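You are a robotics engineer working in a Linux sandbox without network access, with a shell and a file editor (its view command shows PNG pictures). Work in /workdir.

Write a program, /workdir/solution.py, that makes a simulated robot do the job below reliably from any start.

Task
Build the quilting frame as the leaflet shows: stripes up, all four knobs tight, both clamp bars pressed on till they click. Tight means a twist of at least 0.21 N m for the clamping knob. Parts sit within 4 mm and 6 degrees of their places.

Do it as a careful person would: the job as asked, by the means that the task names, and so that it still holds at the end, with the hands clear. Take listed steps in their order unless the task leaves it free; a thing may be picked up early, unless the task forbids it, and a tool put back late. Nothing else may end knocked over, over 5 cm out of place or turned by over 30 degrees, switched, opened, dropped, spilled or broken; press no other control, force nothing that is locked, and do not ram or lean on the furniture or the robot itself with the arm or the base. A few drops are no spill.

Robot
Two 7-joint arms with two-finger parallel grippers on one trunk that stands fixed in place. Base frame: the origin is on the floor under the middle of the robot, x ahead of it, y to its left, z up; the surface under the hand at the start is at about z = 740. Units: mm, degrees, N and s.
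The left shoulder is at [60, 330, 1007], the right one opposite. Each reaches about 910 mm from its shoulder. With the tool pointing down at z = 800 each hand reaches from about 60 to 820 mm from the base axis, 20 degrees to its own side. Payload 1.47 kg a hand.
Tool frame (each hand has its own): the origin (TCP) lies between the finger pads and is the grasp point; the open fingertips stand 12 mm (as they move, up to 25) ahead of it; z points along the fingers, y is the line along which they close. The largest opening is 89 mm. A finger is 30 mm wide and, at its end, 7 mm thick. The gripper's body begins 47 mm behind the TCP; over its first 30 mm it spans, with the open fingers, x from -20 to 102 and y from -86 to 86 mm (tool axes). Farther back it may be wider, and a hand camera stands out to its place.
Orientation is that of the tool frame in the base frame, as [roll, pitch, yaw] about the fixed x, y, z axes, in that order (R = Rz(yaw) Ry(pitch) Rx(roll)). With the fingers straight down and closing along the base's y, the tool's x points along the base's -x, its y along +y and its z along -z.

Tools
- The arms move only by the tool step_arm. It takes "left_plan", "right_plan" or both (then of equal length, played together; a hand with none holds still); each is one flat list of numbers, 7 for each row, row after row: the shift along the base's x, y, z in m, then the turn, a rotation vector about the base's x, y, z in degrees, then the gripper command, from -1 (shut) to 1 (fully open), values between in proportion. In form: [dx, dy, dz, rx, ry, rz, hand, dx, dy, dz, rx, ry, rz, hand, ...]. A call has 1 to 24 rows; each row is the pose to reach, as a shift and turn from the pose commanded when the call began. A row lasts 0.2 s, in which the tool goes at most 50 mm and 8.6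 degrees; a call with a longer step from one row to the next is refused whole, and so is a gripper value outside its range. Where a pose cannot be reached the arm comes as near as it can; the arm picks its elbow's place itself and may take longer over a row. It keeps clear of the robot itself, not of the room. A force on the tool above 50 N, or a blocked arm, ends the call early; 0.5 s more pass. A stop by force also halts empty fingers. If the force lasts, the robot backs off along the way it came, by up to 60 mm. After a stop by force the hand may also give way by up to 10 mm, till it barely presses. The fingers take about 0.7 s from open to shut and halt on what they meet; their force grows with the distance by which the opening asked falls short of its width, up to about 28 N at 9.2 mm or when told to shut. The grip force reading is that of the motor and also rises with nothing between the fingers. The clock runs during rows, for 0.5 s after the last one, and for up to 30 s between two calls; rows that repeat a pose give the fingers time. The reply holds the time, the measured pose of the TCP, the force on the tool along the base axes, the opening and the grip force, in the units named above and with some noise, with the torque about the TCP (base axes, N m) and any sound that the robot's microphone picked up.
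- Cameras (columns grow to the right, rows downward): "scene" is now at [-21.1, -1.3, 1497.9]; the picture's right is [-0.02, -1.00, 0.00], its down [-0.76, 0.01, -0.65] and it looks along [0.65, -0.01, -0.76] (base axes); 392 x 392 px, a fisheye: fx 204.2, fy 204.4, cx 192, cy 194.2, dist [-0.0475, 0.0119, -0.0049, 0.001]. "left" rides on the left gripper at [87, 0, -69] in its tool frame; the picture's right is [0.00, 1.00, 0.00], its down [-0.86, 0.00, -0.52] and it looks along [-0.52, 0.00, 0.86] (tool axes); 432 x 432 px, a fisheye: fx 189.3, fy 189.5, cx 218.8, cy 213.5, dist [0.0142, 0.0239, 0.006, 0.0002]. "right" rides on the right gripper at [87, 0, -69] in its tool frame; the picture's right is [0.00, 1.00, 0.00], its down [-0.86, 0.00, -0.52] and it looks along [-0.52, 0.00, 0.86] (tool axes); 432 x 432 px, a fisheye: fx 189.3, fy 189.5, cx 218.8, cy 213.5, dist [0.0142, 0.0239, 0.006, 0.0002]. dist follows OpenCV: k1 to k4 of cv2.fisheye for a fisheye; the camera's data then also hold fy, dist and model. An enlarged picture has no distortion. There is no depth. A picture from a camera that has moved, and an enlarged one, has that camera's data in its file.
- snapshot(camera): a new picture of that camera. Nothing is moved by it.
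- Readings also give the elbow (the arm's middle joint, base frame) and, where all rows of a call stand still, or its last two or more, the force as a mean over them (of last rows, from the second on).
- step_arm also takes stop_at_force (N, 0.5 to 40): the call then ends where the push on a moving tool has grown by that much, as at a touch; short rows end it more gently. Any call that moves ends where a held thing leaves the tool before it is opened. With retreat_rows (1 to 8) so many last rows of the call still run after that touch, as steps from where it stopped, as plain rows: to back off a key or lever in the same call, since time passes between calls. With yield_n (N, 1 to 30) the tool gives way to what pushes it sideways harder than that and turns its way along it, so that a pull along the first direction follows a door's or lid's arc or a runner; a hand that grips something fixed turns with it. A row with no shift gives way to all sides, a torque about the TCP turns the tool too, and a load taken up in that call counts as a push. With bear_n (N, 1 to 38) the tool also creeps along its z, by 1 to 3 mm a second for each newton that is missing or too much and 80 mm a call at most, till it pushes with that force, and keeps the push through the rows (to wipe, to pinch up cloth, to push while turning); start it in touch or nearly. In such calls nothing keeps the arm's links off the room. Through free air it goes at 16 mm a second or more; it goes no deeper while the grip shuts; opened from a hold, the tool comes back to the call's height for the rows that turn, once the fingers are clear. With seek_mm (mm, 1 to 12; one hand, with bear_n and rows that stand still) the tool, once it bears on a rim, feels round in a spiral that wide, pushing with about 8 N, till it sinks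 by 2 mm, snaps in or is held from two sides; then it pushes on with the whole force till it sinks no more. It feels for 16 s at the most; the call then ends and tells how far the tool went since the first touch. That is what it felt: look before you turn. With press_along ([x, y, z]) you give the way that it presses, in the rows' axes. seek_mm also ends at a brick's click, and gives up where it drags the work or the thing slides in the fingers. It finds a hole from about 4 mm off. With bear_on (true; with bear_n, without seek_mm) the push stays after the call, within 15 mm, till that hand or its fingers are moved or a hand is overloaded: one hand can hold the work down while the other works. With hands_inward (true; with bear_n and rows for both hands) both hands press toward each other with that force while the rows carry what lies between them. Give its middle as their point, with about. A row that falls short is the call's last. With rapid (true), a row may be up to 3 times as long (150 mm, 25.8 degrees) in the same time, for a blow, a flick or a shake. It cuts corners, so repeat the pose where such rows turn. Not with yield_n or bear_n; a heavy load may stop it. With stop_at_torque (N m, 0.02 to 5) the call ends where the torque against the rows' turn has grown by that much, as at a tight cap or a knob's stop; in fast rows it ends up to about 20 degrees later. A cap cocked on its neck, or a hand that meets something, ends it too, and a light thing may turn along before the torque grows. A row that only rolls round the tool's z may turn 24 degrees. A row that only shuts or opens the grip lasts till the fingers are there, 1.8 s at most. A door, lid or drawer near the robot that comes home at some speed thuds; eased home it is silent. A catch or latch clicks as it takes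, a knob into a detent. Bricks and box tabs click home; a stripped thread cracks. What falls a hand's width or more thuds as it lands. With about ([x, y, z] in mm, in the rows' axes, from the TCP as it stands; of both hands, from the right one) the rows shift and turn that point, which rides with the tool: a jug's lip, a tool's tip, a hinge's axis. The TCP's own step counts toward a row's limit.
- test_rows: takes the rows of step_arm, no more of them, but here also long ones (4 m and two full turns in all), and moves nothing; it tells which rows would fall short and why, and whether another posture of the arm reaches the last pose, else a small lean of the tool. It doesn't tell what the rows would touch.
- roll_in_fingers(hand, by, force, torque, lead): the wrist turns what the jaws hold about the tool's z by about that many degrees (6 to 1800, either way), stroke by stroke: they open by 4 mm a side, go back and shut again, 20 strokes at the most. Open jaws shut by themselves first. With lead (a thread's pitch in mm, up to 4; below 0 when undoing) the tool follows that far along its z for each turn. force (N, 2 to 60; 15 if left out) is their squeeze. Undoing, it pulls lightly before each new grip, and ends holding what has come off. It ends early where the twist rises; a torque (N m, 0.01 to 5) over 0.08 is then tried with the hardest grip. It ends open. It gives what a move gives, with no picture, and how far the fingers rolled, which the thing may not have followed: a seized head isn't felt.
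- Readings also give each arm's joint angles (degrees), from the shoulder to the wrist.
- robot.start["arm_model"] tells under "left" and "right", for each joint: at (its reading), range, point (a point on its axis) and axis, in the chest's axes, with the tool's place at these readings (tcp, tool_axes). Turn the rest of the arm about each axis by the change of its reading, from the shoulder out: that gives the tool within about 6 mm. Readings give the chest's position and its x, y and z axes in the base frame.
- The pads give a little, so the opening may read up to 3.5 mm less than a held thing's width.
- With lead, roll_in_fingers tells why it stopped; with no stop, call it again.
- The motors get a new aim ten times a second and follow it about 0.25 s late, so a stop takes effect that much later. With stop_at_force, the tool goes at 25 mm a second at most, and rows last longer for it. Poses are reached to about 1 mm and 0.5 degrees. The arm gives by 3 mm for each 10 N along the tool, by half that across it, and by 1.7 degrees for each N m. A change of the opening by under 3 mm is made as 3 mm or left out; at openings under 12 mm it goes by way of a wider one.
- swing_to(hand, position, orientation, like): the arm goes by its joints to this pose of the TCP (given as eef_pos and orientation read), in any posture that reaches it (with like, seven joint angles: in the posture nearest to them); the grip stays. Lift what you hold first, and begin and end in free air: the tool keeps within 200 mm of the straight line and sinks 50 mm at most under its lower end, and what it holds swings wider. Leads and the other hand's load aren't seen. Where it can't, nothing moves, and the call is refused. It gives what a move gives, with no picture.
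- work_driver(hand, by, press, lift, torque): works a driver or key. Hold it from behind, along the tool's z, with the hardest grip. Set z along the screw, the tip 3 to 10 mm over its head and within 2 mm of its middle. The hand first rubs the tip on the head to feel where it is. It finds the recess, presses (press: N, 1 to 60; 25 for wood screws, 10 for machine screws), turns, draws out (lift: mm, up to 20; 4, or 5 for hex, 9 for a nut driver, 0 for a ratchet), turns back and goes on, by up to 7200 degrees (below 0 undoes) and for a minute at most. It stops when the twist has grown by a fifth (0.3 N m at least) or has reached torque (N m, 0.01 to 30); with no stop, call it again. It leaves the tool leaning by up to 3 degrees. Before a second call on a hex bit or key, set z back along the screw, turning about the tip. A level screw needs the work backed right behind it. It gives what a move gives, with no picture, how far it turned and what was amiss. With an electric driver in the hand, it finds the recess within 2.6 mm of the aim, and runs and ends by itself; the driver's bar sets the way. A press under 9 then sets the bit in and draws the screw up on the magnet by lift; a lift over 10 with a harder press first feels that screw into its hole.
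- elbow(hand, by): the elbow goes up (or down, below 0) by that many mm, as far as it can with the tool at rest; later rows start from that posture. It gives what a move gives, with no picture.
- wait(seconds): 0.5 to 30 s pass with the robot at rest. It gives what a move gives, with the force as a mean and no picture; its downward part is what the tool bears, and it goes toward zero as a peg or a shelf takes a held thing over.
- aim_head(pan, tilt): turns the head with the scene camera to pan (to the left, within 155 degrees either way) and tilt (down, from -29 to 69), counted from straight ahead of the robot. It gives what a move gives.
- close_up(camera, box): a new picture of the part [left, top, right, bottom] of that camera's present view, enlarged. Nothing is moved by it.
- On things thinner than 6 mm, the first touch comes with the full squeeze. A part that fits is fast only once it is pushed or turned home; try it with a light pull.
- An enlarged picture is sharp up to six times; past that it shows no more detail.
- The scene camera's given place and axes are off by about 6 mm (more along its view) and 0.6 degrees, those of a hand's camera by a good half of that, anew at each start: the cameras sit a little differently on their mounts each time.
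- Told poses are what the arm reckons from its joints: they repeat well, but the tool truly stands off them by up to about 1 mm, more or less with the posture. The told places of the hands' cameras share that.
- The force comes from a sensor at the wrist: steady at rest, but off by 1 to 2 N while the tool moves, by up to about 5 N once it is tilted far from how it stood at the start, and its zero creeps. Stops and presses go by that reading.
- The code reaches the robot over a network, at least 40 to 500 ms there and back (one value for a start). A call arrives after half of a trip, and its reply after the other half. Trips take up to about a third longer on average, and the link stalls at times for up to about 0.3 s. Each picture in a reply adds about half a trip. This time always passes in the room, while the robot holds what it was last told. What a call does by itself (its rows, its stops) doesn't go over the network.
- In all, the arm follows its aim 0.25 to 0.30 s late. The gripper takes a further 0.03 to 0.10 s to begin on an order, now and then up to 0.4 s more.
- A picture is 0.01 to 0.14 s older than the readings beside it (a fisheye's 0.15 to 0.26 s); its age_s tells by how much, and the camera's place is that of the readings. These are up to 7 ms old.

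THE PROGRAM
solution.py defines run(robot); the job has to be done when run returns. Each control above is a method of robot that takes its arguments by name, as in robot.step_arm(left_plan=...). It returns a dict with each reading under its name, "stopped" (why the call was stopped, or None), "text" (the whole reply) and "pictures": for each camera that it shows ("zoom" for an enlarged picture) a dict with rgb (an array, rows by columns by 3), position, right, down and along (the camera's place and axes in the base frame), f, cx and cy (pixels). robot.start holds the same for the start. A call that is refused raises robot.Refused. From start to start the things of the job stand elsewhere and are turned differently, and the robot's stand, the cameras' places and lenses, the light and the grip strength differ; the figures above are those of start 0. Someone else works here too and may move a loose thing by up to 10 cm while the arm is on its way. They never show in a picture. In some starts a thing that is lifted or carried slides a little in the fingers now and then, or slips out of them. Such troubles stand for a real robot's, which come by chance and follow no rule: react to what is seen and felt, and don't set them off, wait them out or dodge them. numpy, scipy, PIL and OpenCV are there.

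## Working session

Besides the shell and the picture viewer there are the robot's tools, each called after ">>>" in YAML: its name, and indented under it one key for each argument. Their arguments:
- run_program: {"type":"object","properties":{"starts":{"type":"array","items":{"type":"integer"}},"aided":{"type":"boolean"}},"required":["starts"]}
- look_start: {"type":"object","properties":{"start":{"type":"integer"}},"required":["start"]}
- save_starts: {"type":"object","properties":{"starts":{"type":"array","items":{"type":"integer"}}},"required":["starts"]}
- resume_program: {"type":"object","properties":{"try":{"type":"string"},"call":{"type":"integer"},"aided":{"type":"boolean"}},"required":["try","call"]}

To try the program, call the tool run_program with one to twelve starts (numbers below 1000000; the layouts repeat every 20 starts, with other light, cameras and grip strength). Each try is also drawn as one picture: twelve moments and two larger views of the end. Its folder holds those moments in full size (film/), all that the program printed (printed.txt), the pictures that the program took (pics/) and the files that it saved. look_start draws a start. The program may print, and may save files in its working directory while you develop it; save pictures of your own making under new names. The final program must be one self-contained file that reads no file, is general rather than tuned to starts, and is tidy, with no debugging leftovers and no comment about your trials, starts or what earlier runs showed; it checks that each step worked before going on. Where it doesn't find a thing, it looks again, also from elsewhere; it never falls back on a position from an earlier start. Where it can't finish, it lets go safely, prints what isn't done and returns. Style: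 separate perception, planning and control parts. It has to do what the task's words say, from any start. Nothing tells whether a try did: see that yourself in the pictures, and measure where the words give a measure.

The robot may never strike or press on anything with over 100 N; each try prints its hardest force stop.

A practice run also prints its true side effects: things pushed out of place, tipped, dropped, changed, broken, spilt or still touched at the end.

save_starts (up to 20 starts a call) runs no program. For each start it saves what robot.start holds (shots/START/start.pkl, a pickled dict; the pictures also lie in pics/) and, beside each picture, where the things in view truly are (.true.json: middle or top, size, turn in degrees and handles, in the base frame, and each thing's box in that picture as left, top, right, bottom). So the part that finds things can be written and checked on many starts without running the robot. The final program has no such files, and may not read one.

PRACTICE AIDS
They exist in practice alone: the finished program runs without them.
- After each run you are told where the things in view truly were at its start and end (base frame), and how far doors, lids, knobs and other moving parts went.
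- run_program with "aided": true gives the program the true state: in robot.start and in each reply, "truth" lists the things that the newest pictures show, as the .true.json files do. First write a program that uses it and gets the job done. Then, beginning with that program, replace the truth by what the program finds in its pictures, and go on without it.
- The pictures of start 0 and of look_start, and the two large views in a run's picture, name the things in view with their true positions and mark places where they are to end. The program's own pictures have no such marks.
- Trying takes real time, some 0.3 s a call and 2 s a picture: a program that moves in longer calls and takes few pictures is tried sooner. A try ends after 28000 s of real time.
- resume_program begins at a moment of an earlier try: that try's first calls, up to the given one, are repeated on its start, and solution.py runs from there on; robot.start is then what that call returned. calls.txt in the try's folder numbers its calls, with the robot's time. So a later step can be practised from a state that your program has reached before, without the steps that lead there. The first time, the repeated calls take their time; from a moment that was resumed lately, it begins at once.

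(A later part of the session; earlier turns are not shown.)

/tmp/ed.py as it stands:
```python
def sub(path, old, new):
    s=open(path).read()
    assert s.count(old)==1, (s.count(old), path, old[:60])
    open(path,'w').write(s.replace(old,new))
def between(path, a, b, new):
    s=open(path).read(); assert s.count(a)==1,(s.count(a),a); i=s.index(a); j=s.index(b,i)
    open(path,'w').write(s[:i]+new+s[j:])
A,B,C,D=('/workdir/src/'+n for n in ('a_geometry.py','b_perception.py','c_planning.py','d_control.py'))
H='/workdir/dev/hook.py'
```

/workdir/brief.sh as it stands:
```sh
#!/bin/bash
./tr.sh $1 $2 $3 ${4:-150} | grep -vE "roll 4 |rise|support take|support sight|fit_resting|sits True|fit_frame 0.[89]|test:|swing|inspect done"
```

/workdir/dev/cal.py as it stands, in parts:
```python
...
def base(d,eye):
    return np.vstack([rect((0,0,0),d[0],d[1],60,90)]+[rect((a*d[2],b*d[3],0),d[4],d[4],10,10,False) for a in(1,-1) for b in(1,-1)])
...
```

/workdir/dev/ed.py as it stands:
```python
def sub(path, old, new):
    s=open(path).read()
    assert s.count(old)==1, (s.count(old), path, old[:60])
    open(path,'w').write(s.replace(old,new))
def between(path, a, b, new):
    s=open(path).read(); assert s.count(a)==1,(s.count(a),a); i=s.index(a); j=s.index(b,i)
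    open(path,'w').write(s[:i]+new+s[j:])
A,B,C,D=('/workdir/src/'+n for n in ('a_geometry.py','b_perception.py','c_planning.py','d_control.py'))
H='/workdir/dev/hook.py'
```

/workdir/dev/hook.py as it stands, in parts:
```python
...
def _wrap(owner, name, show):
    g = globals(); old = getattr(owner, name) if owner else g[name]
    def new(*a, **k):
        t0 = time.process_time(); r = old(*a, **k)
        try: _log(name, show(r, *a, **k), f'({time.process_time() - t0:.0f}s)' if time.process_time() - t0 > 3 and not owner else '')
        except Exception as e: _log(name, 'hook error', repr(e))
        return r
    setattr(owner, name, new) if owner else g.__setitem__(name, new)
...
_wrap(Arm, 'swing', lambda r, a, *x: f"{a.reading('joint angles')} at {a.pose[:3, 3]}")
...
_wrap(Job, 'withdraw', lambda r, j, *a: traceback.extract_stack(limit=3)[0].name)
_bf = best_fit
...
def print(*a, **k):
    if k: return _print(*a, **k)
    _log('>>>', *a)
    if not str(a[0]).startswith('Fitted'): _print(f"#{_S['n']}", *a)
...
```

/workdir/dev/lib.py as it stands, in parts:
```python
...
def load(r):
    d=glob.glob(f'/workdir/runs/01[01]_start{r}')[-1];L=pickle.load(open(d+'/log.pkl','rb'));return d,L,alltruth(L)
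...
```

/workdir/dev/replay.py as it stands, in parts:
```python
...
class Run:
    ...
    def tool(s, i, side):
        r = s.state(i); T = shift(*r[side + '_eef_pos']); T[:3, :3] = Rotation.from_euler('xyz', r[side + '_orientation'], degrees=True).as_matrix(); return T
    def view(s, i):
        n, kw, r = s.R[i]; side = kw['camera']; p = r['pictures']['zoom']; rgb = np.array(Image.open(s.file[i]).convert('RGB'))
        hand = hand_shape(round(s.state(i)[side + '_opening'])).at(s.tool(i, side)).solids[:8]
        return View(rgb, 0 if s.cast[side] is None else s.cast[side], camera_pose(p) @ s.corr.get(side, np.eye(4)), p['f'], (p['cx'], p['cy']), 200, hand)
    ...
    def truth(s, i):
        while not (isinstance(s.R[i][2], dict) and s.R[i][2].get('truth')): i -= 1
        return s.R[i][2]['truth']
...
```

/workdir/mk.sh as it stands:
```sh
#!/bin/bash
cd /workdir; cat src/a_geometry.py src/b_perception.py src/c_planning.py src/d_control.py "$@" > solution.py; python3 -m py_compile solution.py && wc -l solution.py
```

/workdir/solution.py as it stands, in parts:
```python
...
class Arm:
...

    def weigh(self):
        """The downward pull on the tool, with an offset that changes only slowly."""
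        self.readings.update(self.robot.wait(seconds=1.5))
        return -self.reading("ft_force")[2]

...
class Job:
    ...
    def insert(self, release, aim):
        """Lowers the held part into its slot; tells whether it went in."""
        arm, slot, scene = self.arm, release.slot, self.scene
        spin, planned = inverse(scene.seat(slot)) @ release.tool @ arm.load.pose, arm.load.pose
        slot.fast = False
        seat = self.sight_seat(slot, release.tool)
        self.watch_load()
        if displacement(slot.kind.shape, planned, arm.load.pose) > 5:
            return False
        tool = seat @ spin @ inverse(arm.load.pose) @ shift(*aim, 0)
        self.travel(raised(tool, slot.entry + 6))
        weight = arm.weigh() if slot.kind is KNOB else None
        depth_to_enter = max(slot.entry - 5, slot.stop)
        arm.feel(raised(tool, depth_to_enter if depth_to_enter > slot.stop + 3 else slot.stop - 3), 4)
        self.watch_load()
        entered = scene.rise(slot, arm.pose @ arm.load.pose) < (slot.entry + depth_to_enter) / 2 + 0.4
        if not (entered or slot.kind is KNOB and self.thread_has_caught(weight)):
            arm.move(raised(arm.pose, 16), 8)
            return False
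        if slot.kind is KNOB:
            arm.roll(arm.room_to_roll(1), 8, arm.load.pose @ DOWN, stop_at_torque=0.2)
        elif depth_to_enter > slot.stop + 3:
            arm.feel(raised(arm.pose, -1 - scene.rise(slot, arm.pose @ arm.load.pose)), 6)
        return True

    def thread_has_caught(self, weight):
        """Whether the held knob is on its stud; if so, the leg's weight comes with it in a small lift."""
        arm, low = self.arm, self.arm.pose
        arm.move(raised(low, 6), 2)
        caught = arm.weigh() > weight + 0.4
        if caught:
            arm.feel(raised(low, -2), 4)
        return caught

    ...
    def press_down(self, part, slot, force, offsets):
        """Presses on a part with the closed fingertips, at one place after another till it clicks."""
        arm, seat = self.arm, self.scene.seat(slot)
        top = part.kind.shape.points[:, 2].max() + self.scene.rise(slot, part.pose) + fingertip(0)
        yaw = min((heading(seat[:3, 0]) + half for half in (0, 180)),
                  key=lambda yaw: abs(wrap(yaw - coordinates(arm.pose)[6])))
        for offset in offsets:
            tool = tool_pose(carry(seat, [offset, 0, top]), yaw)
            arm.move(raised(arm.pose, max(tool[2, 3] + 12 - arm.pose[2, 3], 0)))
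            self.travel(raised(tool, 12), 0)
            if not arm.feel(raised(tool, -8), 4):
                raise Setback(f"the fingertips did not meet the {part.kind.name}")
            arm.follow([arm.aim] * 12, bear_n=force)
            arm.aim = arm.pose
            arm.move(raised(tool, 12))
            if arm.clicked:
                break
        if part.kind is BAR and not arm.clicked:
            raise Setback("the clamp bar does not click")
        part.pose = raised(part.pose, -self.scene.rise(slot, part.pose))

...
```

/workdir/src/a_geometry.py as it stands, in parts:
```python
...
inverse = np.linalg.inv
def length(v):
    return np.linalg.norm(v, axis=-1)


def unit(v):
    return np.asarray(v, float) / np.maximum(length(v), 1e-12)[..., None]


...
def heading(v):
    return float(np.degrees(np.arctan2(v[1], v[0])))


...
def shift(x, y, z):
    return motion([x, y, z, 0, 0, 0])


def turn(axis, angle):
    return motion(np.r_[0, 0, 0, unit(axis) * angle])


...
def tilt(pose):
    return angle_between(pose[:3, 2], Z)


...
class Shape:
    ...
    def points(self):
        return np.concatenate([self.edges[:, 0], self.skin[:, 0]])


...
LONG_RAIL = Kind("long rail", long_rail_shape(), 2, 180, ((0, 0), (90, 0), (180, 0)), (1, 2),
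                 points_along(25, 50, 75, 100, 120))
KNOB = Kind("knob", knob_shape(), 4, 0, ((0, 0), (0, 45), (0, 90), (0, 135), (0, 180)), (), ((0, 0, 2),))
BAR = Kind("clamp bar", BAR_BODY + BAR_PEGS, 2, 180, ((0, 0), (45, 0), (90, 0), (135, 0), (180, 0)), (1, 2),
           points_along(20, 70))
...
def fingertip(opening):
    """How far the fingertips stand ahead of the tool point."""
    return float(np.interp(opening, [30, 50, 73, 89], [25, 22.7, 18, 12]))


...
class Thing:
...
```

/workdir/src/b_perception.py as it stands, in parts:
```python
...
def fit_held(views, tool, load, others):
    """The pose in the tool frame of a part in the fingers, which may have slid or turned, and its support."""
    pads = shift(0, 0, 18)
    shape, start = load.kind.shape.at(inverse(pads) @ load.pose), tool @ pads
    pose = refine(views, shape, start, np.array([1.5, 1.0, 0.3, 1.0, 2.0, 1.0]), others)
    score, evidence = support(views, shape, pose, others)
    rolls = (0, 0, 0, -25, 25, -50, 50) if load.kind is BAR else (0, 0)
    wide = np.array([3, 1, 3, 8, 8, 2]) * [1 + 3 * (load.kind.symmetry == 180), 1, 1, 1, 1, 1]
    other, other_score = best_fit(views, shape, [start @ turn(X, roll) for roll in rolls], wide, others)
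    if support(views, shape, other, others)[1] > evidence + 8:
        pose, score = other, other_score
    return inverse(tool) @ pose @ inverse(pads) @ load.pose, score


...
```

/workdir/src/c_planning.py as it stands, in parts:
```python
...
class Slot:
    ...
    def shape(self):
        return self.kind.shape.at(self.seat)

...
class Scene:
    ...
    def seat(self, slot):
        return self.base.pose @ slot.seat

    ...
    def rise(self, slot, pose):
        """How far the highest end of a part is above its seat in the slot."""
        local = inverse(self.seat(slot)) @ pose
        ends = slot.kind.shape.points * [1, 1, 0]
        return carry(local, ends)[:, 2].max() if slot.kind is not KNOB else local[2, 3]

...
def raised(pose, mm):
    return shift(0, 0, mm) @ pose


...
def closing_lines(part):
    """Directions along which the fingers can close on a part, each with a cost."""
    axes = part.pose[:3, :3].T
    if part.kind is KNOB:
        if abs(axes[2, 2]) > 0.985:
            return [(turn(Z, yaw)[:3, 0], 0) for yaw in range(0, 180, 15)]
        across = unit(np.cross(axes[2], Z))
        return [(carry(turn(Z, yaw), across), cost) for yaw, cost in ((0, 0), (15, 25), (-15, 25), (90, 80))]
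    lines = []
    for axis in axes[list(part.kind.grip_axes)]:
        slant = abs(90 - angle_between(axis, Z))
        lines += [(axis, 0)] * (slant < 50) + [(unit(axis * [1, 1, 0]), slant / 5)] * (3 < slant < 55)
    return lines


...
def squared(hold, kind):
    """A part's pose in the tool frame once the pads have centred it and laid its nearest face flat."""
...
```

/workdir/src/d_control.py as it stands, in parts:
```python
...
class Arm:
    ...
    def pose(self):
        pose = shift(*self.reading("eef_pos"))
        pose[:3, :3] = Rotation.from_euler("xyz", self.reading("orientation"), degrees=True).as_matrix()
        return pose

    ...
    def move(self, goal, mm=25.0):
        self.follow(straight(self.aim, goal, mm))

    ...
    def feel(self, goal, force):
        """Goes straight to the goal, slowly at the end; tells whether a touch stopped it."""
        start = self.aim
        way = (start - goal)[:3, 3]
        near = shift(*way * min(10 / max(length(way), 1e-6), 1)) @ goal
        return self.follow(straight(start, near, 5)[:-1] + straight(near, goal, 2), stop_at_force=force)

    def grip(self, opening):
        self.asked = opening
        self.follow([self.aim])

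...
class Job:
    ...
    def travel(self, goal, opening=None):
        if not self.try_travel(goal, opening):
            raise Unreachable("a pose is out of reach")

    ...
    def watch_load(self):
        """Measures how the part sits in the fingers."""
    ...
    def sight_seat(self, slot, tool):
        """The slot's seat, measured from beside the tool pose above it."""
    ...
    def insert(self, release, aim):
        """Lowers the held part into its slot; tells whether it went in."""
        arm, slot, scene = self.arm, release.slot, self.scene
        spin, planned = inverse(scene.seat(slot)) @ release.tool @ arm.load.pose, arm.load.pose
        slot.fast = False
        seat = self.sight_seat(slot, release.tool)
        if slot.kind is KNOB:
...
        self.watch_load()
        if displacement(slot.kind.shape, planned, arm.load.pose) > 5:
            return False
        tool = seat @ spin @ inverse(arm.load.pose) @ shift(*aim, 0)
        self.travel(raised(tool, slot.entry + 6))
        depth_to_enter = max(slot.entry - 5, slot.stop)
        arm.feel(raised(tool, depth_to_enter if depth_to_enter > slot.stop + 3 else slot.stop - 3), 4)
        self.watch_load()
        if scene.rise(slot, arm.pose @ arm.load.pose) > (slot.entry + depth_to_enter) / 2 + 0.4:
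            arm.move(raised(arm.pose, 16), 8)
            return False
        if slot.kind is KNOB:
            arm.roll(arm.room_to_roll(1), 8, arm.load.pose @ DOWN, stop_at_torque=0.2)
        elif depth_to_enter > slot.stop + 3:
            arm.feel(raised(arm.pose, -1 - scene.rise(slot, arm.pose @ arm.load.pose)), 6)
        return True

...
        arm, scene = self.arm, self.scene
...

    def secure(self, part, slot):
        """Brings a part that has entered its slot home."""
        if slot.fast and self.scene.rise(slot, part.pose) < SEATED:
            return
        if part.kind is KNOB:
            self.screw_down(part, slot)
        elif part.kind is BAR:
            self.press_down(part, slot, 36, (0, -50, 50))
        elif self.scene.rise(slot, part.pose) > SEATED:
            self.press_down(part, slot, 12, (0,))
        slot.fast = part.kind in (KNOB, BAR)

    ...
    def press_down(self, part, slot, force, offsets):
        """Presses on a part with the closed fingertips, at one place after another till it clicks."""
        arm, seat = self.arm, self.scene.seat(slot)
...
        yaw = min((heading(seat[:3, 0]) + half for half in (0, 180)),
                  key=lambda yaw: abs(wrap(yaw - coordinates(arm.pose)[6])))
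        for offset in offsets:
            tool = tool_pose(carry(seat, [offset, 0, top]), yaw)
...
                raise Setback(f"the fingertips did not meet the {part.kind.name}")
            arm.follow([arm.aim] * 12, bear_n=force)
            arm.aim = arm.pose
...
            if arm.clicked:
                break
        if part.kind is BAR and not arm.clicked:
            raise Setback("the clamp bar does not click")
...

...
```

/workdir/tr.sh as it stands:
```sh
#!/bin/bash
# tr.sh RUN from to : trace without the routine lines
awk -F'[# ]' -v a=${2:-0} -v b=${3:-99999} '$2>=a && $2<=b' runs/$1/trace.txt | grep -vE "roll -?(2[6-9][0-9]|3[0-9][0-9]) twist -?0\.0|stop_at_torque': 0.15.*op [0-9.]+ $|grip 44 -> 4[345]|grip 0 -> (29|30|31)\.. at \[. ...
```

```bash
cd /workdir/dev; grep -c "wrist_room" ../src/c_planning.py; grep -c uphill ../src/c_planning.py; python3 - <<'E'
from ed import *
between(D, '    def weigh(self):', '    def grip(self, opening):', '')
between(D, '    def thread_has_caught(self, weight):', '    def secure(self, part, slot):', '''    def gauge(self, slot, tool):
        """Touches the held knob down on the rail beside its stud, which tells how deep it sits in the fingers."""
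        arm, scene = self.arm, self.scene
        beside = shift(*scene.base.pose[:3, 1] * -np.copysign(45, slot.seat[1, 3])) @ tool
        self.travel(raised(beside, 14))
        if arm.feel(raised(beside, -6), 4):
            knob = arm.pose @ arm.load.pose
            arm.load.pose = inverse(arm.pose) @ raised(knob, -scene.rise(slot, knob))
        arm.move(raised(arm.pose, 24), 12)

''')
sub(D, '''        seat = self.sight_seat(slot, release.tool)
        self.watch_load()
''', '''        seat = self.sight_seat(slot, release.tool)
        if slot.kind is KNOB:
            self.gauge(slot, release.tool)
        self.watch_load()
''')
sub(D, '''        weight = arm.weigh() if slot.kind is KNOB else None
''', '')
sub(D, '''        entered = scene.rise(slot, arm.pose @ arm.load.pose) < (slot.entry + depth_to_enter) / 2 + 0.4
        if not (entered or slot.kind is KNOB and self.thread_has_caught(weight)):
''', '''        if scene.rise(slot, arm.pose @ arm.load.pose) > (slot.entry + depth_to_enter) / 2 + 0.4:
''')
sub(D, '''        top = part.kind.shape.points[:, 2].max() + self.scene.rise(slot, part.pose) + fingertip(0)
''', '''        top, rise = part.kind.shape.points[:, 2].max() + fingertip(0), self.scene.rise(slot, part.pose)
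''')
sub(D, '''            arm.move(raised(arm.pose, max(tool[2, 3] + 12 - arm.pose[2, 3], 0)))
            self.travel(raised(tool, 12), 0)
            if not arm.feel(raised(tool, -8), 4):
''', '''            above = raised(tool, rise + 12)
            arm.move(raised(arm.pose, max((above - arm.pose)[2, 3], 0)))
            self.travel(above, 0)
            if not arm.feel(raised(tool, -6), 4):
''')
sub(D, '''            arm.move(raised(tool, 12))
            if arm.clicked:''', '''            arm.move(above)
            if arm.clicked:''')
sub(D, 'part.pose = raised(part.pose, -self.scene.rise(slot, part.pose))', 'part.pose = raised(part.pose, -rise)')
sub(H, "_wrap(Job, 'thread_has_caught', lambda r, *a: r)\n", "_wrap(Job, 'drag', lambda r, *a: 'done')\n")
sub(H, """_wrap(Arm, 'weigh', lambda r, *a: f"{r:.2f}")\n""", '')
E
cd ..; ./tr.sh 019_start6 272 330 200 | grep -v "sits True\|rise"
```

```text
3
2
#272 t353 test: right hand would fall short: row 9, 10, 11, 12 (row 9: the arm would meet the other arm; short by 31.0 mm and 0.0 degrees; another posture of the arm reaches the last pose)
#273 t353 test: right hand would fall short: row 9, 10, 11, 12, 13, 14, 15, 17 (row 9: the arm would meet the robot's body; short by 1.0 mm and 10.0 degrees; another posture of the arm reaches the las
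#274 t353 test: right hand would fall short: row 13, 14, 15, 16 (row 13: the arm would meet the other arm; short by 31.0 mm and 0.0 degrees; another posture of the arm reaches the last pose)
#275 t353 test: right hand would fall short: row 9, 10, 11, 12 (row 9: the arm would meet the other arm; short by 31.0 mm and 0.0 degrees; another posture of the arm reaches the last pose)
#276 t353 test: right hand would fall short: row 9, 10, 11, 12, 13, 14, 15, 17 (row 9: the arm would meet the robot's body; short by 1.0 mm and 10.0 degrees; another posture of the arm reaches the las
#281 t359 support take 0.95
#281 t359 fit_resting long rail at [270.6 205.9 751.7] tilt 24.7 err [ 1.6 -0.1 0.7] tt 25 
#282 t363 feel4 [269.7, 205.3, 773.9] F [-0.5, -0.1, 0.0] T [0.0, -0.07, 0.0] op 38.9 
#283 t365 grip 0 -> 16.1 at [269.4 208.9 782.3] lean 0 j7 -9.1 
#286 t366 fit_held 0.32 moved [-95.8 -2.8 -2. ] [ 0.4 7.4 -1.2] long rail at [263.3 106.6 775.3] tilt 25.3 err [ -5.7 -98.4 2.3] tt 87 
#286 t366 >>> Setback: the long rail can't be made out in the fingers.
#288 t368 choose_release cost 22 lean 25 slot False at [452.3 27. 874.6] open 30 
#292 t372 fit_held 0.33 moved [ 52.9 -2.4 -29.2] [18.5 11.2 -2.6] long rail at [446.6 77.2 891.7] tilt 21.7 err [ 7.6 50.2 29.7] tt 63 
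#293 t374 feel3 [453.1, 28.1, 883.3] F [-0.4, -1.0, -0.7] T [0.09, 0.01, -0.08] op 12.0 STOP4 FORCE
#294 t375 grip 24.0 -> 24.0 at [453.3 27.1 883.5] lean 25 j7 -50.7 
#299 t381 fit_frame 0.85 moved [0.8 1. 0.3] base at [476.6 24.8 759. ] tilt 0.0 err [ 1.6 0.8 -0. ] tt 0 
#299 t381 inspect done 
#303 t390 swing [-21. -32.4 -0.6 128. -0.3 84.4 0.3] at [ 349.7 -445.8 1079.7] 
#303 t390 withdraw park 
#307 t398 search long rail 0.39@[414.3 -22.8 780.4] (6s)
#310 t407 search long rail 0.92@[451.7 27.1 847.1] 0.50@[409.9 35.3 786.3] 0.46@[287.8 45.1 785. ] (6s)
#318 t418 pin_down 0.93 long rail at [452.6 28. 848.6] tilt 0.4 err [-0.4 -0. 1.6] tt 0 
#318 t418 fit_resting long rail at [452.6 28. 848.6] tilt 0.4 err [-0.4 -0. 1.6] tt 0 
#318 t418 next_task ===== left long rail [452.6 28. 848.6] -> [-72. 0.] 
#326 t424 pin_down 0.94 long rail at [452.6 27.9 847.7] tilt 0.5 err [-0.4 -0.1 0.7] tt 0 
#326 t424 fit_resting long rail at [452.6 27.9 847.7] tilt 0.5 err [-0.4 -0.1 0.7] tt 0 
```

```bash
cd /workdir/dev; python3 - <<'E'
from ed import *
sub(C, '''        lines += [(axis, 0)] * (slant < 50) + [(unit(axis * [1, 1, 0]), slant / 5)] * (3 < slant < 55)
''', '''        lines += [(axis, 0)] * (slant < 50) + [(unit(axis * [1, 1, 0.5]), slant / 8)] * (15 < slant < 35)
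        lines += [(unit(axis * [1, 1, 0]), slant / 4)] * (3 < slant < 55)
''')
sub(B, '''    rolls = (0, 0, 0, -25, 25, -50, 50) if load.kind is BAR else (0, 0)
    wide = np.array([3, 1, 3, 8, 8, 2]) * [1 + 3 * (load.kind.symmetry == 180), 1, 1, 1, 1, 1]
''', '''    is_long = load.kind.symmetry == 180
    rolls = (0, 0) + (0, -25, 25, -50, 50) * (load.kind is BAR) + (-65, 65, -90, 90) * (is_long and score < 0.5)
    wide = np.array([12 if is_long else 3, 1, 3, 8, 8, 2])
''')
E
cat > held6.py <<'E'
from replay import *
R = Run('019_start6')
idx = [i for i in (284, 285, 286) if R.R[i][0] == 'close_up']; v = [R.view(i) for i in idx]; tool = R.tool(286, 'right'); t0 = R.tool(283, 'right')
for tl in (25, -25):
  for yaw in (0,):
    tr = [t for t in R.truth(281) if t['name'] == 'striped long rail']; t = min(tr, key=lambda t: length(np.array(t['centre']) - [270, 205, 752]))
    p = shift(270.6, 205.9, 751.7) @ turn(Z, heading(t0[:3, 0])) @ turn(X, tl)
    load = Thing(LONG_RAIL, squared(inverse(t0) @ p, LONG_RAIL))
    pose, sc = fit_held(v, tool, load, [])
    print(tl, sc, (tool @ pose)[:3, 3], tilt(tool @ pose))
print([t for t in R.truth(286) if t['name'] == 'striped long rail'])
E
export OMP_NUM_THREADS=1 OPENBLAS_NUM_THREADS=1; python3 held6.py | cut -c1-300; timeout 500 python3 mock.py 0 50 > /tmp/mock1.txt; cut -c1-250 /tmp/mock1.txt | grep -E "False|DRAG|!|SHORT|Error"; grep -c True /tmp/mock1.txt; cd ..; ./mk.sh dev/hook.py
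```

```text
25 0.7317732584781653 [273.13 199.17 774.11] 83.61845831207653
-25 0.8631972723101371 [270.6  219.23 776.17] 85.72526549354139
[{'name': 'striped long rail', 'centre': [269.0, 205.0, 773.0], 'size': [280.0, 26.0, 12.0], 'yaw': -90.0, 'tilt': 87, 'foot_top_z': [760.0, 786.0]}, {'name': 'striped long rail', 'centre': [429.0, -286.0, 754.0], 'size': [280.0, 26.0, 12.0], 'yaw': 0.0, 'tilt': 0, 'foot_top_z': [748.0, 760.0]}]
44 True base [ 430. -125.] elbow room 329 swings 25 11s: ~ ~ !Setback: the right hand has no way to take a knob. knl48 v10 clr39 
50
2136 solution.py
```

>>> run_program:
  starts: [1,13,31,40,46,59,53,41]
  aided: true

```text
start 1: the program ran to its end; ended at 1425 s after 763 calls; force stops 0; side effects: none; picture: runs/021_start1/film.png
truly, at the start (base frame, mm): frame base middle [437.0, -65.0, 759.0], turned 87.0 degrees; frame leg middle [484.0, 104.0, 802.0], turned -91.0 degrees; frame leg middle [477.0, -276.0, 802.0], turned -91.0 degrees; frame leg middle [409.0, 105.0, 802.0], turned -91.0 degrees; frame leg middle [402.0, -274.0, 802.0], turned -91.0 degrees; short rail middle [420.0, 165.0, 754.0], turned -1.0 degrees; striped long rail middle [382.0, 226.0, 754.0], turned -1.0 degrees; short rail middle [411.0, -335.0, 754.0], turned -1.0 degrees; striped long rail middle [370.0, -394.0, 754.0], turned -1.0 degrees; clamping knob middle [275.0, -210.0, 756.0], turned 72.0 degrees; clamping knob middle [345.0, -263.0, 756.0], turned 126.0 degrees; clamping knob middle [231.0, 48.0, 756.0], turned 28.0 degrees; clamping knob middle [221.0, -151.0, 756.0], turned 59.0 degrees; clamp bar middle [463.0, 307.0, 763.0], turned -12.0 degrees; clamp bar middle [438.0, -490.0, 756.0], turned -24.0 degrees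; bar rest middle [403.0, 291.0, 755.0], turned -91.0 degrees
truly, at the end (base frame, mm): frame base middle [438.0, -65.0, 759.0], turned 88.0 degrees; frame leg middle [515.0, 47.0, 808.0], turned -94.0 degrees; frame leg middle [505.0, -183.0, 809.0], turned -94.0 degrees; frame leg middle [371.0, 53.0, 809.0], turned -94.0 degrees; frame leg middle [361.0, -177.0, 809.0], turned -94.0 degrees; short rail middle [442.0, 49.0, 835.0], turned -3.0 degrees; striped long rail middle [365.0, -61.0, 848.0], turned -92.0 degrees; short rail middle [433.0, -180.0, 835.0], turned -3.0 degrees; striped long rail middle [510.0, -69.0, 847.0], turned 88.0 degrees; clamping knob middle [361.0, -177.0, 862.0], turned 149.0 degrees; clamping knob middle [506.0, -183.0, 861.0], turned -38.0 degrees; clamping knob middle [371.0, 53.0, 862.0], turned 173.0 degrees; clamping knob middle [515.0, 47.0, 861.0], turned -142.0 degrees; clamp bar middle [365.0, -61.0, 856.0], turned -92.0 degrees; clamp bar middle [510.0, -69.0, 855.0], turned 88.0 degrees; bar rest middle [389.0, -459.0, 755.0], turned -91.0 degrees
#263 Setback: a long rail is not where it was.
#763 The quilting frame is built.

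start 13: the program ran to its end; ended at 1213 s after 872 calls; force stops 0; side effects: none; picture: runs/021_start13/film.png
truly, at the start (base frame, mm): frame base middle [423.0, -163.0, 759.0], turned -89.0 degrees; frame leg middle [480.0, 28.0, 802.0], turned -89.0 degrees; frame leg middle [486.0, -352.0, 802.0], turned -89.0 degrees; frame leg middle [405.0, 27.0, 802.0], turned -89.0 degrees; frame leg middle [411.0, -353.0, 802.0], turned -89.0 degrees; short rail middle [456.0, 95.0, 754.0], turned -5.0 degrees; striped long rail middle [262.0, 183.0, 754.0], turned 91.0 degrees; short rail middle [315.0, -415.0, 754.0], turned -5.0 degrees; striped long rail middle [383.0, -473.0, 754.0], turned 1.0 degrees; clamping knob middle [299.0, -208.0, 756.0], turned -7.0 degrees; clamping knob middle [211.0, -21.0, 753.0], turned -93.0 degrees; clamping knob middle [214.0, -274.0, 753.0], turned -87.0 degrees; clamping knob middle [266.0, -131.0, 756.0], turned 86.0 degrees; clamp bar middle [500.0, 225.0, 758.0], turned -174.0 degrees; clamp bar middle [478.0, -577.0, 754.0], turned -135.0 degrees; bar rest middle [392.0, 212.0, 755.0], turned -89.0 degrees
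truly, at the end (base frame, mm): frame base middle [424.0, -161.0, 759.0], turned -89.0 degrees; frame leg middle [495.0, -46.0, 808.0], turned -91.0 degrees; frame leg middle [497.0, -275.0, 808.0], turned -91.0 degrees; frame leg middle [351.0, -47.0, 808.0], turned -90.0 degrees; frame leg middle [354.0, -277.0, 808.0], turned -91.0 degrees; short rail middle [423.0, -47.0, 835.0], turned 1.0 degrees; striped long rail middle [352.0, -163.0, 847.0], turned 91.0 degrees; short rail middle [425.0, -277.0, 835.0], turned 1.0 degrees; striped long rail middle [496.0, -161.0, 847.0], turned 91.0 degrees; clamping knob middle [497.0, -275.0, 861.0], turned 18.0 degrees; clamping knob middle [351.0, -47.0, 861.0], turned 73.0 degrees; clamping knob middle [354.0, -277.0, 861.0], turned 127.0 degrees; clamping knob middle [495.0, -46.0, 861.0], turned -4.0 degrees; clamp bar middle [352.0, -163.0, 855.0], turned 91.0 degrees; clamp bar middle [496.0, -161.0, 855.0], turned -89.0 degrees; bar rest middle [404.0, -538.0, 755.0], turned -89.0 degrees
#872 The quilting frame is built.

start 31: the program ran to its end; ended at 1317 s after 771 calls; force stops 0; side effects: none; picture: runs/021_start31/film.png
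truly, at the start (base frame, mm): frame base middle [415.0, -82.0, 759.0], turned -88.0 degrees; frame leg middle [468.0, 110.0, 802.0], turned -88.0 degrees; frame leg middle [482.0, -270.0, 802.0], turned -88.0 degrees; frame leg middle [393.0, 107.0, 802.0], turned -88.0 degrees; frame leg middle [407.0, -273.0, 802.0], turned -88.0 degrees; short rail middle [401.0, 167.0, 754.0], turned 2.0 degrees; striped long rail middle [358.0, 226.0, 754.0], turned 2.0 degrees; short rail middle [419.0, -332.0, 754.0], turned 2.0 degrees; striped long rail middle [382.0, -394.0, 754.0], turned 2.0 degrees; clamping knob middle [275.0, -2.0, 756.0], turned -70.0 degrees; clamping knob middle [241.0, 121.0, 756.0], turned -42.0 degrees; clamping knob middle [217.0, -128.0, 756.0], turned 33.0 degrees; clamping knob middle [240.0, -208.0, 756.0], turned 142.0 degrees; clamp bar middle [483.0, 297.0, 758.0], turned -11.0 degrees; clamp bar middle [463.0, -494.0, 756.0], turned 134.0 degrees; bar rest middle [376.0, 292.0, 755.0], turned -88.0 degrees
truly, at the end (base frame, mm): frame base middle [416.0, -81.0, 759.0], turned -88.0 degrees; frame leg middle [485.0, 36.0, 808.0], turned -89.0 degrees; frame leg middle [492.0, -194.0, 808.0], turned -89.0 degrees; frame leg middle [340.0, 31.0, 808.0], turned -178.0 degrees; frame leg middle [349.0, -199.0, 808.0], turned -89.0 degrees; short rail middle [413.0, 33.0, 835.0], turned 2.0 degrees; striped long rail middle [488.0, -80.0, 847.0], turned -88.0 degrees; short rail middle [420.0, -196.0, 835.0], turned 2.0 degrees; striped long rail middle [345.0, -84.0, 847.0], turned 92.0 degrees; clamping knob middle [485.0, 36.0, 861.0], turned -179.0 degrees; clamping knob middle [340.0, 31.0, 861.0], turned 56.0 degrees; clamping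 knob middle [349.0, -199.0, 861.0], turned 169.0 degrees; clamping knob middle [492.0, -194.0, 861.0], turned 128.0 degrees; clamp bar middle [488.0, -80.0, 855.0], turned -88.0 degrees; clamp bar middle [345.0, -84.0, 855.0], turned -88.0 degrees; bar rest middle [404.0, -458.0, 755.0], turned -88.0 degrees
#569 Setback: a knob is not where it was.
#771 The quilting frame is built.

start 40: the program ran to its end; ended at 1270 s after 862 calls; force stops 0; side effects: none; picture: runs/021_start40/film.png
truly, at the start (base frame, mm): frame base middle [473.0, -178.0, 759.0], turned -90.0 degrees; frame leg middle [533.0, 12.0, 802.0], turned -90.0 degrees; frame leg middle [533.0, -368.0, 802.0], turned -90.0 degrees; frame leg middle [458.0, 12.0, 802.0], turned -90.0 degrees; frame leg middle [458.0, -368.0, 802.0], turned -90.0 degrees; short rail middle [512.0, 65.0, 754.0], turned -177.0 degrees; striped long rail middle [428.0, 132.0, 754.0], turned 0.0 degrees; short rail middle [482.0, -416.0, 754.0], turned -1.0 degrees; striped long rail middle [428.0, -488.0, 754.0], turned 0.0 degrees; clamping knob middle [308.0, 67.0, 756.0], turned 63.0 degrees; clamping knob middle [316.0, -164.0, 756.0], turned 20.0 degrees; clamping knob middle [292.0, -227.0, 756.0], turned -34.0 degrees; clamping knob middle [254.0, -299.0, 755.0], turned -85.0 degrees; clamp bar middle [546.0, 209.0, 759.0], turned 16.0 degrees; clamp bar middle [540.0, -564.0, 760.0], turned -173.0 degrees; quilting frame leaflet middle [718.0, -212.0, 873.0], turned -91.0 degrees
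truly, at the end (base frame, mm): frame base middle [473.0, -179.0, 759.0], turned -90.0 degrees; frame leg middle [545.0, -64.0, 808.0], turned -91.0 degrees; frame leg middle [545.0, -294.0, 808.0], turned -91.0 degrees; frame leg middle [401.0, -64.0, 808.0], turned -91.0 degrees; frame leg middle [401.0, -294.0, 808.0], turned -91.0 degrees; short rail middle [472.0, -64.0, 835.0], turned -180.0 degrees; striped long rail middle [544.0, -180.0, 847.0], turned 90.0 degrees; short rail middle [472.0, -294.0, 835.0], turned 0.0 degrees; striped long rail middle [401.0, -179.0, 847.0], turned 90.0 degrees; clamping knob middle [545.0, -64.0, 861.0], turned 151.0 degrees; clamping knob middle [401.0, -64.0, 861.0], turned 2.0 degrees; clamping knob middle [401.0, -294.0, 861.0], turned 42.0 degrees; clamping knob middle [545.0, -294.0, 861.0], turned 97.0 degrees; clamp bar middle [401.0, -179.0, 855.0], turned -90.0 degrees; clamp bar middle [544.0, -180.0, 855.0], turned -90.0 degrees; bar rest middle [448.0, -553.0, 755.0], turned -90.0 degrees
#173 Setback: a short rail is not where it was.
#583 Setback: a knob is not where it was.
#862 The quilting frame is built.

start 46: the program ran to its end; ended at 1413 s after 800 calls; force stops 0; side effects: none; picture: runs/021_start46/film.png
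truly, at the start (base frame, mm): frame base middle [475.0, 24.0, 759.0], turned -90.0 degrees; frame leg middle [536.0, 213.0, 802.0], turned -90.0 degrees; frame leg middle [534.0, -167.0, 802.0], turned -90.0 degrees; frame leg middle [461.0, 214.0, 802.0], turned -90.0 degrees; frame leg middle [459.0, -166.0, 802.0], turned -90.0 degrees; short rail middle [461.0, 302.0, 754.0], turned -18.0 degrees; striped long rail middle [269.0, 206.0, 751.0], turned -90.0 degrees; short rail middle [469.0, -226.0, 754.0], turned 0.0 degrees; striped long rail middle [429.0, -286.0, 754.0], turned 0.0 degrees; clamping knob middle [339.0, 113.0, 756.0], turned -115.0 degrees; clamping knob middle [320.0, 207.0, 756.0], turned -21.0 degrees; clamping knob middle [324.0, 54.0, 756.0], turned -173.0 degrees; clamping knob middle [288.0, -75.0, 756.0], turned 47.0 degrees; clamp bar middle [346.0, 402.0, 762.0], turned -157.0 degrees; clamp bar middle [394.0, -388.0, 756.0], turned 26.0 degrees; quilting frame leaflet middle [732.0, -34.0, 873.0], turned -86.0 degrees
truly, at the end (base frame, mm): frame base middle [476.0, 24.0, 759.0], turned -90.0 degrees; frame leg middle [548.0, 138.0, 808.0], turned -92.0 degrees; frame leg middle [547.0, -91.0, 808.0], turned -91.0 degrees; frame leg middle [404.0, 139.0, 808.0], turned -92.0 degrees; frame leg middle [403.0, -91.0, 808.0], turned -92.0 degrees; short rail middle [475.0, 139.0, 835.0], turned 0.0 degrees; striped long rail middle [404.0, 23.0, 847.0], turned -90.0 degrees; short rail middle [475.0, -91.0, 835.0], turned 1.0 degrees; striped long rail middle [547.0, 24.0, 847.0], turned 90.0 degrees; clamping knob middle [548.0, 138.0, 861.0], turned 163.0 degrees; clamping knob middle [404.0, 139.0, 861.0], turned 74.0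 degrees; clamping knob middle [547.0, -91.0, 861.0], turned -151.0 degrees; clamping knob middle [403.0, -91.0, 861.0], turned 158.0 degrees; clamp bar middle [404.0, 23.0, 855.0], turned 90.0 degrees; clamp bar middle [547.0, 24.0, 855.0], turned 90.0 degrees; bar rest middle [452.0, 399.0, 755.0], turned -90.0 degrees
#600 Setback: it found no way there; nothing moved.
#800 The quilting frame is built.

start 59: the program ran to its end; ended at 1177 s after 807 calls; force stops 0; side effects: none; picture: runs/021_start59/film.png
truly, at the start (base frame, mm): frame base middle [473.0, -128.0, 759.0], turned -90.0 degrees; frame leg middle [533.0, 62.0, 802.0], turned -90.0 degrees; frame leg middle [533.0, -318.0, 802.0], turned -90.0 degrees; frame leg middle [458.0, 62.0, 802.0], turned -90.0 degrees; frame leg middle [458.0, -318.0, 802.0], turned -90.0 degrees; short rail middle [527.0, 131.0, 754.0], turned -8.0 degrees; striped long rail middle [428.0, 182.0, 754.0], turned 0.0 degrees; short rail middle [468.0, -378.0, 754.0], turned 0.0 degrees; striped long rail middle [428.0, -438.0, 754.0], turned 0.0 degrees; clamping knob middle [265.0, -82.0, 753.0], turned 144.0 degrees; clamping knob middle [326.0, -350.0, 756.0], turned 118.0 degrees; clamping knob middle [264.0, -212.0, 752.0], turned -58.0 degrees; clamping knob middle [341.0, -104.0, 756.0], turned -44.0 degrees; clamp bar middle [522.0, 262.0, 764.0], turned -18.0 degrees; clamp bar middle [388.0, -547.0, 759.0], turned 123.0 degrees; red project board middle [428.0, -128.0, 744.0], turned -90.0 degrees
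truly, at the end (base frame, mm): frame base middle [475.0, -128.0, 759.0], turned -90.0 degrees; frame leg middle [546.0, -13.0, 808.0], turned -91.0 degrees; frame leg middle [548.0, -243.0, 808.0], turned -91.0 degrees; frame leg middle [403.0, -14.0, 808.0], turned -91.0 degrees; frame leg middle [404.0, -244.0, 808.0], turned -91.0 degrees; short rail middle [474.0, -14.0, 835.0], turned 1.0 degrees; striped long rail middle [404.0, -129.0, 847.0], turned 91.0 degrees; short rail middle [476.0, -244.0, 835.0], turned 0.0 degrees; striped long rail middle [547.0, -128.0, 847.0], turned 91.0 degrees; clamping knob middle [403.0, -14.0, 861.0], turned -40.0 degrees; clamping knob middle [404.0, -244.0, 861.0], turned -152.0 degrees; clamping knob middle [546.0, -13.0, 861.0], turned 115.0 degrees; clamping knob middle [548.0, -243.0, 861.0], turned -80.0 degrees; clamp bar middle [404.0, -129.0, 855.0], turned -89.0 degrees; clamp bar middle [547.0, -128.0, 855.0], turned -89.0 degrees; bar rest middle [449.0, -503.0, 755.0], turned -90.0 degrees
#329 Setback: a long rail is not where it was.
#807 The quilting frame is built.

start 53: the program ran to its end; ended at 1364 s after 943 calls; force stops 0; side effects: none; picture: runs/021_start53/film.png
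truly, at the start (base frame, mm): frame base middle [423.0, -163.0, 759.0], turned -89.0 degrees; frame leg middle [480.0, 28.0, 802.0], turned -89.0 degrees; frame leg middle [486.0, -352.0, 802.0], turned -89.0 degrees; frame leg middle [405.0, 27.0, 802.0], turned -89.0 degrees; frame leg middle [411.0, -353.0, 802.0], turned -89.0 degrees; short rail middle [456.0, 95.0, 754.0], turned -5.0 degrees; striped long rail middle [262.0, 183.0, 754.0], turned 91.0 degrees; short rail middle [315.0, -415.0, 754.0], turned -5.0 degrees; striped long rail middle [383.0, -474.0, 754.0], turned 1.0 degrees; clamping knob middle [299.0, -208.0, 756.0], turned -7.0 degrees; clamping knob middle [211.0, -21.0, 753.0], turned -93.0 degrees; clamping knob middle [214.0, -275.0, 753.0], turned -87.0 degrees; clamping knob middle [266.0, -131.0, 756.0], turned 86.0 degrees; clamp bar middle [500.0, 225.0, 758.0], turned -174.0 degrees; clamp bar middle [478.0, -577.0, 754.0], turned -135.0 degrees; quilting frame leaflet middle [697.0, -196.0, 873.0], turned -84.0 degrees
truly, at the end (base frame, mm): frame base middle [423.0, -162.0, 759.0], turned -89.0 degrees; frame leg middle [493.0, -46.0, 808.0], turned -91.0 degrees; frame leg middle [497.0, -276.0, 808.0], turned -90.0 degrees; frame leg middle [349.0, -48.0, 808.0], turned -91.0 degrees; frame leg middle [353.0, -278.0, 808.0], turned -90.0 degrees; short rail middle [421.0, -47.0, 835.0], turned 1.0 degrees; striped long rail middle [351.0, -163.0, 847.0], turned 91.0 degrees; short rail middle [424.0, -278.0, 835.0], turned 1.0 degrees; striped long rail middle [494.0, -161.0, 847.0], turned 91.0 degrees; clamping knob middle [496.0, -276.0, 861.0], turned 40.0 degrees; clamping knob middle [349.0, -48.0, 861.0],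 turned 71.0 degrees; clamping knob middle [493.0, -46.0, 861.0], turned -136.0 degrees; clamping knob middle [353.0, -278.0, 861.0], turned 39.0 degrees; clamp bar middle [351.0, -163.0, 855.0], turned -89.0 degrees; clamp bar middle [494.0, -161.0, 855.0], turned 91.0 degrees; bar rest middle [404.0, -538.0, 755.0], turned -89.0 degrees
#705 Setback: the clamp bar has left the fingers.
#813 Setback: the clamp bar has left the fingers.
#943 The quilting frame is built.

start 41: the program ran to its end; ended at 1134 s after 739 calls; force stops 0; side effects: none; picture: runs/021_start41/film.png
truly, at the start (base frame, mm): frame base middle [437.0, -65.0, 759.0], turned 87.0 degrees; frame leg middle [484.0, 104.0, 802.0], turned -91.0 degrees; frame leg middle [477.0, -276.0, 802.0], turned -91.0 degrees; frame leg middle [409.0, 105.0, 802.0], turned -91.0 degrees; frame leg middle [402.0, -274.0, 802.0], turned -91.0 degrees; short rail middle [420.0, 165.0, 754.0], turned -1.0 degrees; striped long rail middle [382.0, 226.0, 754.0], turned -1.0 degrees; short rail middle [411.0, -335.0, 754.0], turned -1.0 degrees; striped long rail middle [370.0, -394.0, 754.0], turned -1.0 degrees; clamping knob middle [275.0, -210.0, 756.0], turned 72.0 degrees; clamping knob middle [345.0, -263.0, 756.0], turned 126.0 degrees; clamping knob middle [231.0, 48.0, 756.0], turned 28.0 degrees; clamping knob middle [221.0, -151.0, 756.0], turned 59.0 degrees; clamp bar middle [463.0, 307.0, 763.0], turned -12.0 degrees; clamp bar middle [438.0, -490.0, 756.0], turned -24.0 degrees; bar rest middle [403.0, 291.0, 755.0], turned -91.0 degrees
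truly, at the end (base frame, mm): frame base middle [438.0, -66.0, 759.0], turned 87.0 degrees; frame leg middle [515.0, 46.0, 808.0], turned -94.0 degrees; frame leg middle [504.0, -184.0, 808.0], turned -94.0 degrees; frame leg middle [371.0, 53.0, 808.0], turned -94.0 degrees; frame leg middle [360.0, -177.0, 808.0], turned -94.0 degrees; short rail middle [442.0, 49.0, 835.0], turned -3.0 degrees; striped long rail middle [365.0, -62.0, 847.0], turned -93.0 degrees; short rail middle [431.0, -181.0, 835.0], turned -3.0 degrees; striped long rail middle [509.0, -70.0, 847.0], turned 87.0 degrees; clamping knob middle [360.0, -177.0, 861.0], turned -102.0 degrees; clamping knob middle [504.0, -184.0, 861.0], turned -39.0 degrees; clamping knob middle [371.0, 53.0, 861.0], turned 171.0 degrees; clamping knob middle [515.0, 46.0, 861.0], turned -137.0 degrees; clamp bar middle [365.0, -62.0, 855.0], turned -93.0 degrees; clamp bar middle [509.0, -70.0, 855.0], turned 87.0 degrees; bar rest middle [389.0, -459.0, 755.0], turned -91.0 degrees
#739 The quilting frame is built.
```

```bash
cd /workdir; ./brief.sh 021_start53 685 860 180; echo; ./tr.sh 021_start46 590 612 200
```

```text
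#687 t1030 next_task ===== right clamp bar [ 478.3 -578. 755. ] -> [72. 0.] 
#691 t1039 withdraw use 
#697 t1045 pin_down 0.91 clamp bar at [ 476.9 -578.4 755.3] tilt 4.8 err [-1.1 -1.4 1.3] tt 5 
#703 t1052 feel4 [462.6, -594.7, 777.6] F [1.0, -0.3, 1.0] T [0.02, 0.15, 0.02] op 38.0 
#704 t1053 grip 0 -> 20.4 at [ 462.7 -594.8 777.7] lean 5 j7 -100.0 
#705 t1055 {} [463.3, -594.4, 807.3] F [1.3, 0.1, 0.6] T [-0.02, 0.2, 0.02] op 0.0 STOP6 the held thing left the tool
#705 t1055 >>> Setback: the clamp bar has left the fingers.
#714 t1069 search clamp bar 0.98@[ 484.1 -583.6 756.8] 
#720 t1075 pin_down 0.91 clamp bar at [ 483.5 -586. 756.7] tilt 40.6 err [ 0.5 -3. 2.7] tt 36 
#720 t1075 next_task ===== right clamp bar [ 483.5 -586. 756.7] -> [72. 0.] 
#723 t1081 withdraw use 
#729 t1088 pin_down 0.90 clamp bar at [ 483.6 -585.9 756.8] tilt 40.6 err [ 0.6 -2.9 2.8] tt 36 
#735 t1100 feel4 [466.9, -599.5, 776.4] F [1.3, -0.4, 0.9] T [0.02, 0.19, 0.02] op 41.6 
#736 t1101 grip 0 -> 12.4 at [ 467.2 -599.8 777.5] lean 6 j7 67.8 
#739 t1103 fit_held 0.98 moved [-0.2 1.6 1.4] [-51.7 -2.6 -2.3] clamp bar at [ 483.3 -584.7 786.5] tilt 91.8 err [ 2.3 -2.7 -0.5] tt 92 
#740 t1103 choose_release cost 41 lean 92 slot False at [ 444.6 -299.7 877. ] open 30 
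#745 t1113 fit_held 0.97 moved [-2.2 0.4 -0.2] [-0.1 -0.3 -0.1] clamp bar at [ 421.7 -276.9 889.2] tilt 0.1 err [-1.3 0.1 -0.8] tt 0 
#746 t1117 feel2.5 [444.3, -299.6, 875.5] F [2.4, -1.7, 2.6] T [-0.28, -0.1, 0.39] op 12.0 
#747 t1118 grip 30 -> 30.0 at [ 444.3 -299.6 875.5] lean 92 j7 -73.5 
#748 t1120 next_task ===== right clamp bar [ 421.6 -277.3 875.7] -> [72. 0.] 
#751 t1126 withdraw use 
#757 t1131 pin_down 0.95 clamp bar at [ 422.9 -278.4 872.6] tilt 1.2 err [-1.1 -0.4 0.6] tt 0 
#763 t1138 feel4 [422.8, -278.0, 896.7] F [1.3, -0.2, 0.8] T [0.03, 0.19, 0.0] op 38.0 
#764 t1139 grip 0 -> 20.0 at [ 422.8 -278. 896.8] lean 1 j7 9.4 
#767 t1141 fit_held 1.00 moved [-0.2 1.7 0. ] [ 0.1 -0.1 -0.1] clamp bar at [ 422.3 -280.6 903.1] tilt 1.2 err [-0.7 -1.6 1.1] tt 0 
#768 t1141 choose_release cost 0 lean 0 slot True at [ 492.2 -160.6 879.3] open 38 
#774 t1146 fit_held 1.00 moved [-0.5 -1.6 0. ] [ 0. -0.1 0. ] clamp bar at [ 442.1 -162. 884.8] tilt 0.2 err [ 0.1 -1. 0.8] tt 1 
#777 t1152 feel4 [494.0, -160.7, 882.0] F [1.0, -0.5, 2.4] T [0.06, 0.08, 0.0] op 20.0 STOP8 FORCE
#779 t1152 fit_held 1.00 moved [ 0. -0.4 0. ] [ 0. -0.2 -0. ] clamp bar at [ 493.9 -161.5 857.8] tilt 0.4 err [-0.1 -0.5 0.8] tt 1 
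#779 t1152 insert True (0, 0) 
#780 t1154 grip 38 -> 38.0 at [ 493.6 -160.9 881.6] lean 1 j7 -69.0 
#784 t1160 feel4 [493.7, -161.8, 890.8] F [1.4, -0.3, 1.5] T [0.05, 0.23, 0.01] op 0.0 STOP8 FORCE
#785 t1163 {'bear_n': 36} [496.2, -161.8, 889.5] F [-10.1, -6.6, 35.7] T [-0.18, 0.62, 0.03] op 0.0 heard: snap
#788 t1167 grip 50.0 -> 50.0 at [ 490.6 -162.1 915.3] lean 1 j7 -69.8 
#790 t1167 confirm >>> Fitted clamp bar 
#790 t1167 next_task ===== left clamp bar [504.4 228.9 754.6] -> [-72. 0.] 
#793 t1175 withdraw park 
#794 t1176 withdraw way 
#800 t1182 pin_down 0.70 clamp bar at [500.3 225.3 762.8] tilt 10.5 err [0.3 0.3 4.8] tt 9 
#806 t1189 feel4 [503.2, 225.1, 783.4] F [0.3, 0.4, -0.5] T [-0.08, 0.06, 0.01] op 38.0 
#807 t1190 grip 0 -> 20.0 at [503.2 225.2 783.5] lean 10 j7 13.8 
#810 t1192 fit_held 1.00 moved [-0.4 0.6 0. ] [ 0.1 0. -0.1] clamp bar at [500.2 224.7 791.1] tilt 9.3 err [-0.8 -0.3 3.1] tt 9 
#811 t1192 choose_release cost 0 lean 1 slot True at [ 352.5 -162.9 879.9] open 38 
#813 t1195 {} [503.5, 225.6, 930.5] F [0.1, 0.4, -0.2] T [-0.07, 0.03, 0.02] op 0.0 heard: thud | STOP5 the held thing left the tool
#813 t1195 >>> Setback: the clamp bar has left the fingers.
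#818 t1200 withdraw way 
#826 t1213 search clamp bar 0.98@[508.1 269.6 754.6] 
#832 t1220 pin_down 0.71 clamp bar at [506.8 269.3 755.2] tilt 173.4 err [-1.2 0.3 -0.8] tt 175 
#832 t1220 next_task ===== left clamp bar [506.9 269.3 752.6] -> [-72. 0.] 
#838 t1225 pin_down 0.73 clamp bar at [507.2 269.4 755.2] tilt 175.0 err [-0.8 0.4 -0.8] tt 175 
#842 t1231 withdraw way 
#849 t1242 feel4 [508.5, 270.4, 773.4] F [-0.1, 0.2, -0.5] T [-0.05, -0.01, 0.0] op 37.6 
#850 t1243 grip 0 -> 20.0 at [508.5 270.4 773.4] lean 3 j7 125.9 
#853 t1245 fit_held 0.89 moved [-1.9 0.7 0. ] [ 0.1 0.7 -0. ] clamp bar at [509.6 268.4 785.8] tilt 175.4 err [ 0.6 -0.6 -0.2] tt 175 
#854 t1245 choose_release cost 135 lean 90 slot False at [420.8 -25.2 882.2] open 38 
#859 t1253 fit_held 0.90 moved [-0.1 0.2 -0.2] [ 0.3 -0.3 0.2] clamp bar at [421.8 -42.2 897.3] tilt 89.7 err [ 0.8 -0.2 -0.7] tt 91 
#860 t1257 feel2.5 [421.0, -25.4, 880.3] F [0.3, 0.1, -0.6] T [-0.06, 0.0, -0.05] op 20.0 

#592 t1051 support take 0.95
#592 t1051 fit_resting knob at [324.5 52.4 756.7] tilt 0.0 err [ 0.5 -1.6 0.7] tt 0 
#593 t1055 feel4 [322.4, 54.5, 779.1] F [0.6, 0.0, 0.5] T [0.02, 0.11, -0.02] op 47.2 
#594 t1057 grip 0 -> 30.8 at [322.5 54.5 779.2] lean 8 j7 -41.7 
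#596 t1059 fit_held 0.99 moved [-0.6 0.3 -0. ] [ 0. -0. -0.] knob at [325.3 52.3 786.5] tilt 0.0 err [ 1.3 -1.7 0.5] tt 0 
#597 t1059 choose_release cost 0 lean 8 slot True at [542.3 -91.3 883.9] open 49 
#598 t1059 test: right hand would fall short: row 19, 20, 21, 22 (row 19: the arm would meet the robot's body; short by 2.0 mm and 31.0 degrees; another posture of the arm reaches the last pose)
#600 t1063 REFUSED swing_to it found no way there; nothing moved
#600 t1063 >>> Setback: it found no way there; nothing moved.
#602 t1065 choose_release cost 22 lean 8 slot False at [305.6 51.5 780.4] open 41 
#605 t1071 fit_held 0.99 moved [0.8 1.3 0. ] [ 0.1 -0.4 -0. ] knob at [305.9 48. 773.9] tilt 0.3 err [ 0.9 -2. 0.9] tt 0 
#606 t1075 feel2.5 [305.8, 51.5, 779.0] F [0.3, 0.2, 0.5] T [-0.02, 0.05, -0.02] op 30.8 STOP10 FORCE
#607 t1076 grip 41 -> 40.8 at [305.8 51.5 779. ] lean 8 j7 18.2 
#611 t1085 swing [ 17.1 -23.6 0.6 121.4 0.3 82.1 -0.3] at [ 399.9 -220.3 1080.1] 
#611 t1085 withdraw way 
```

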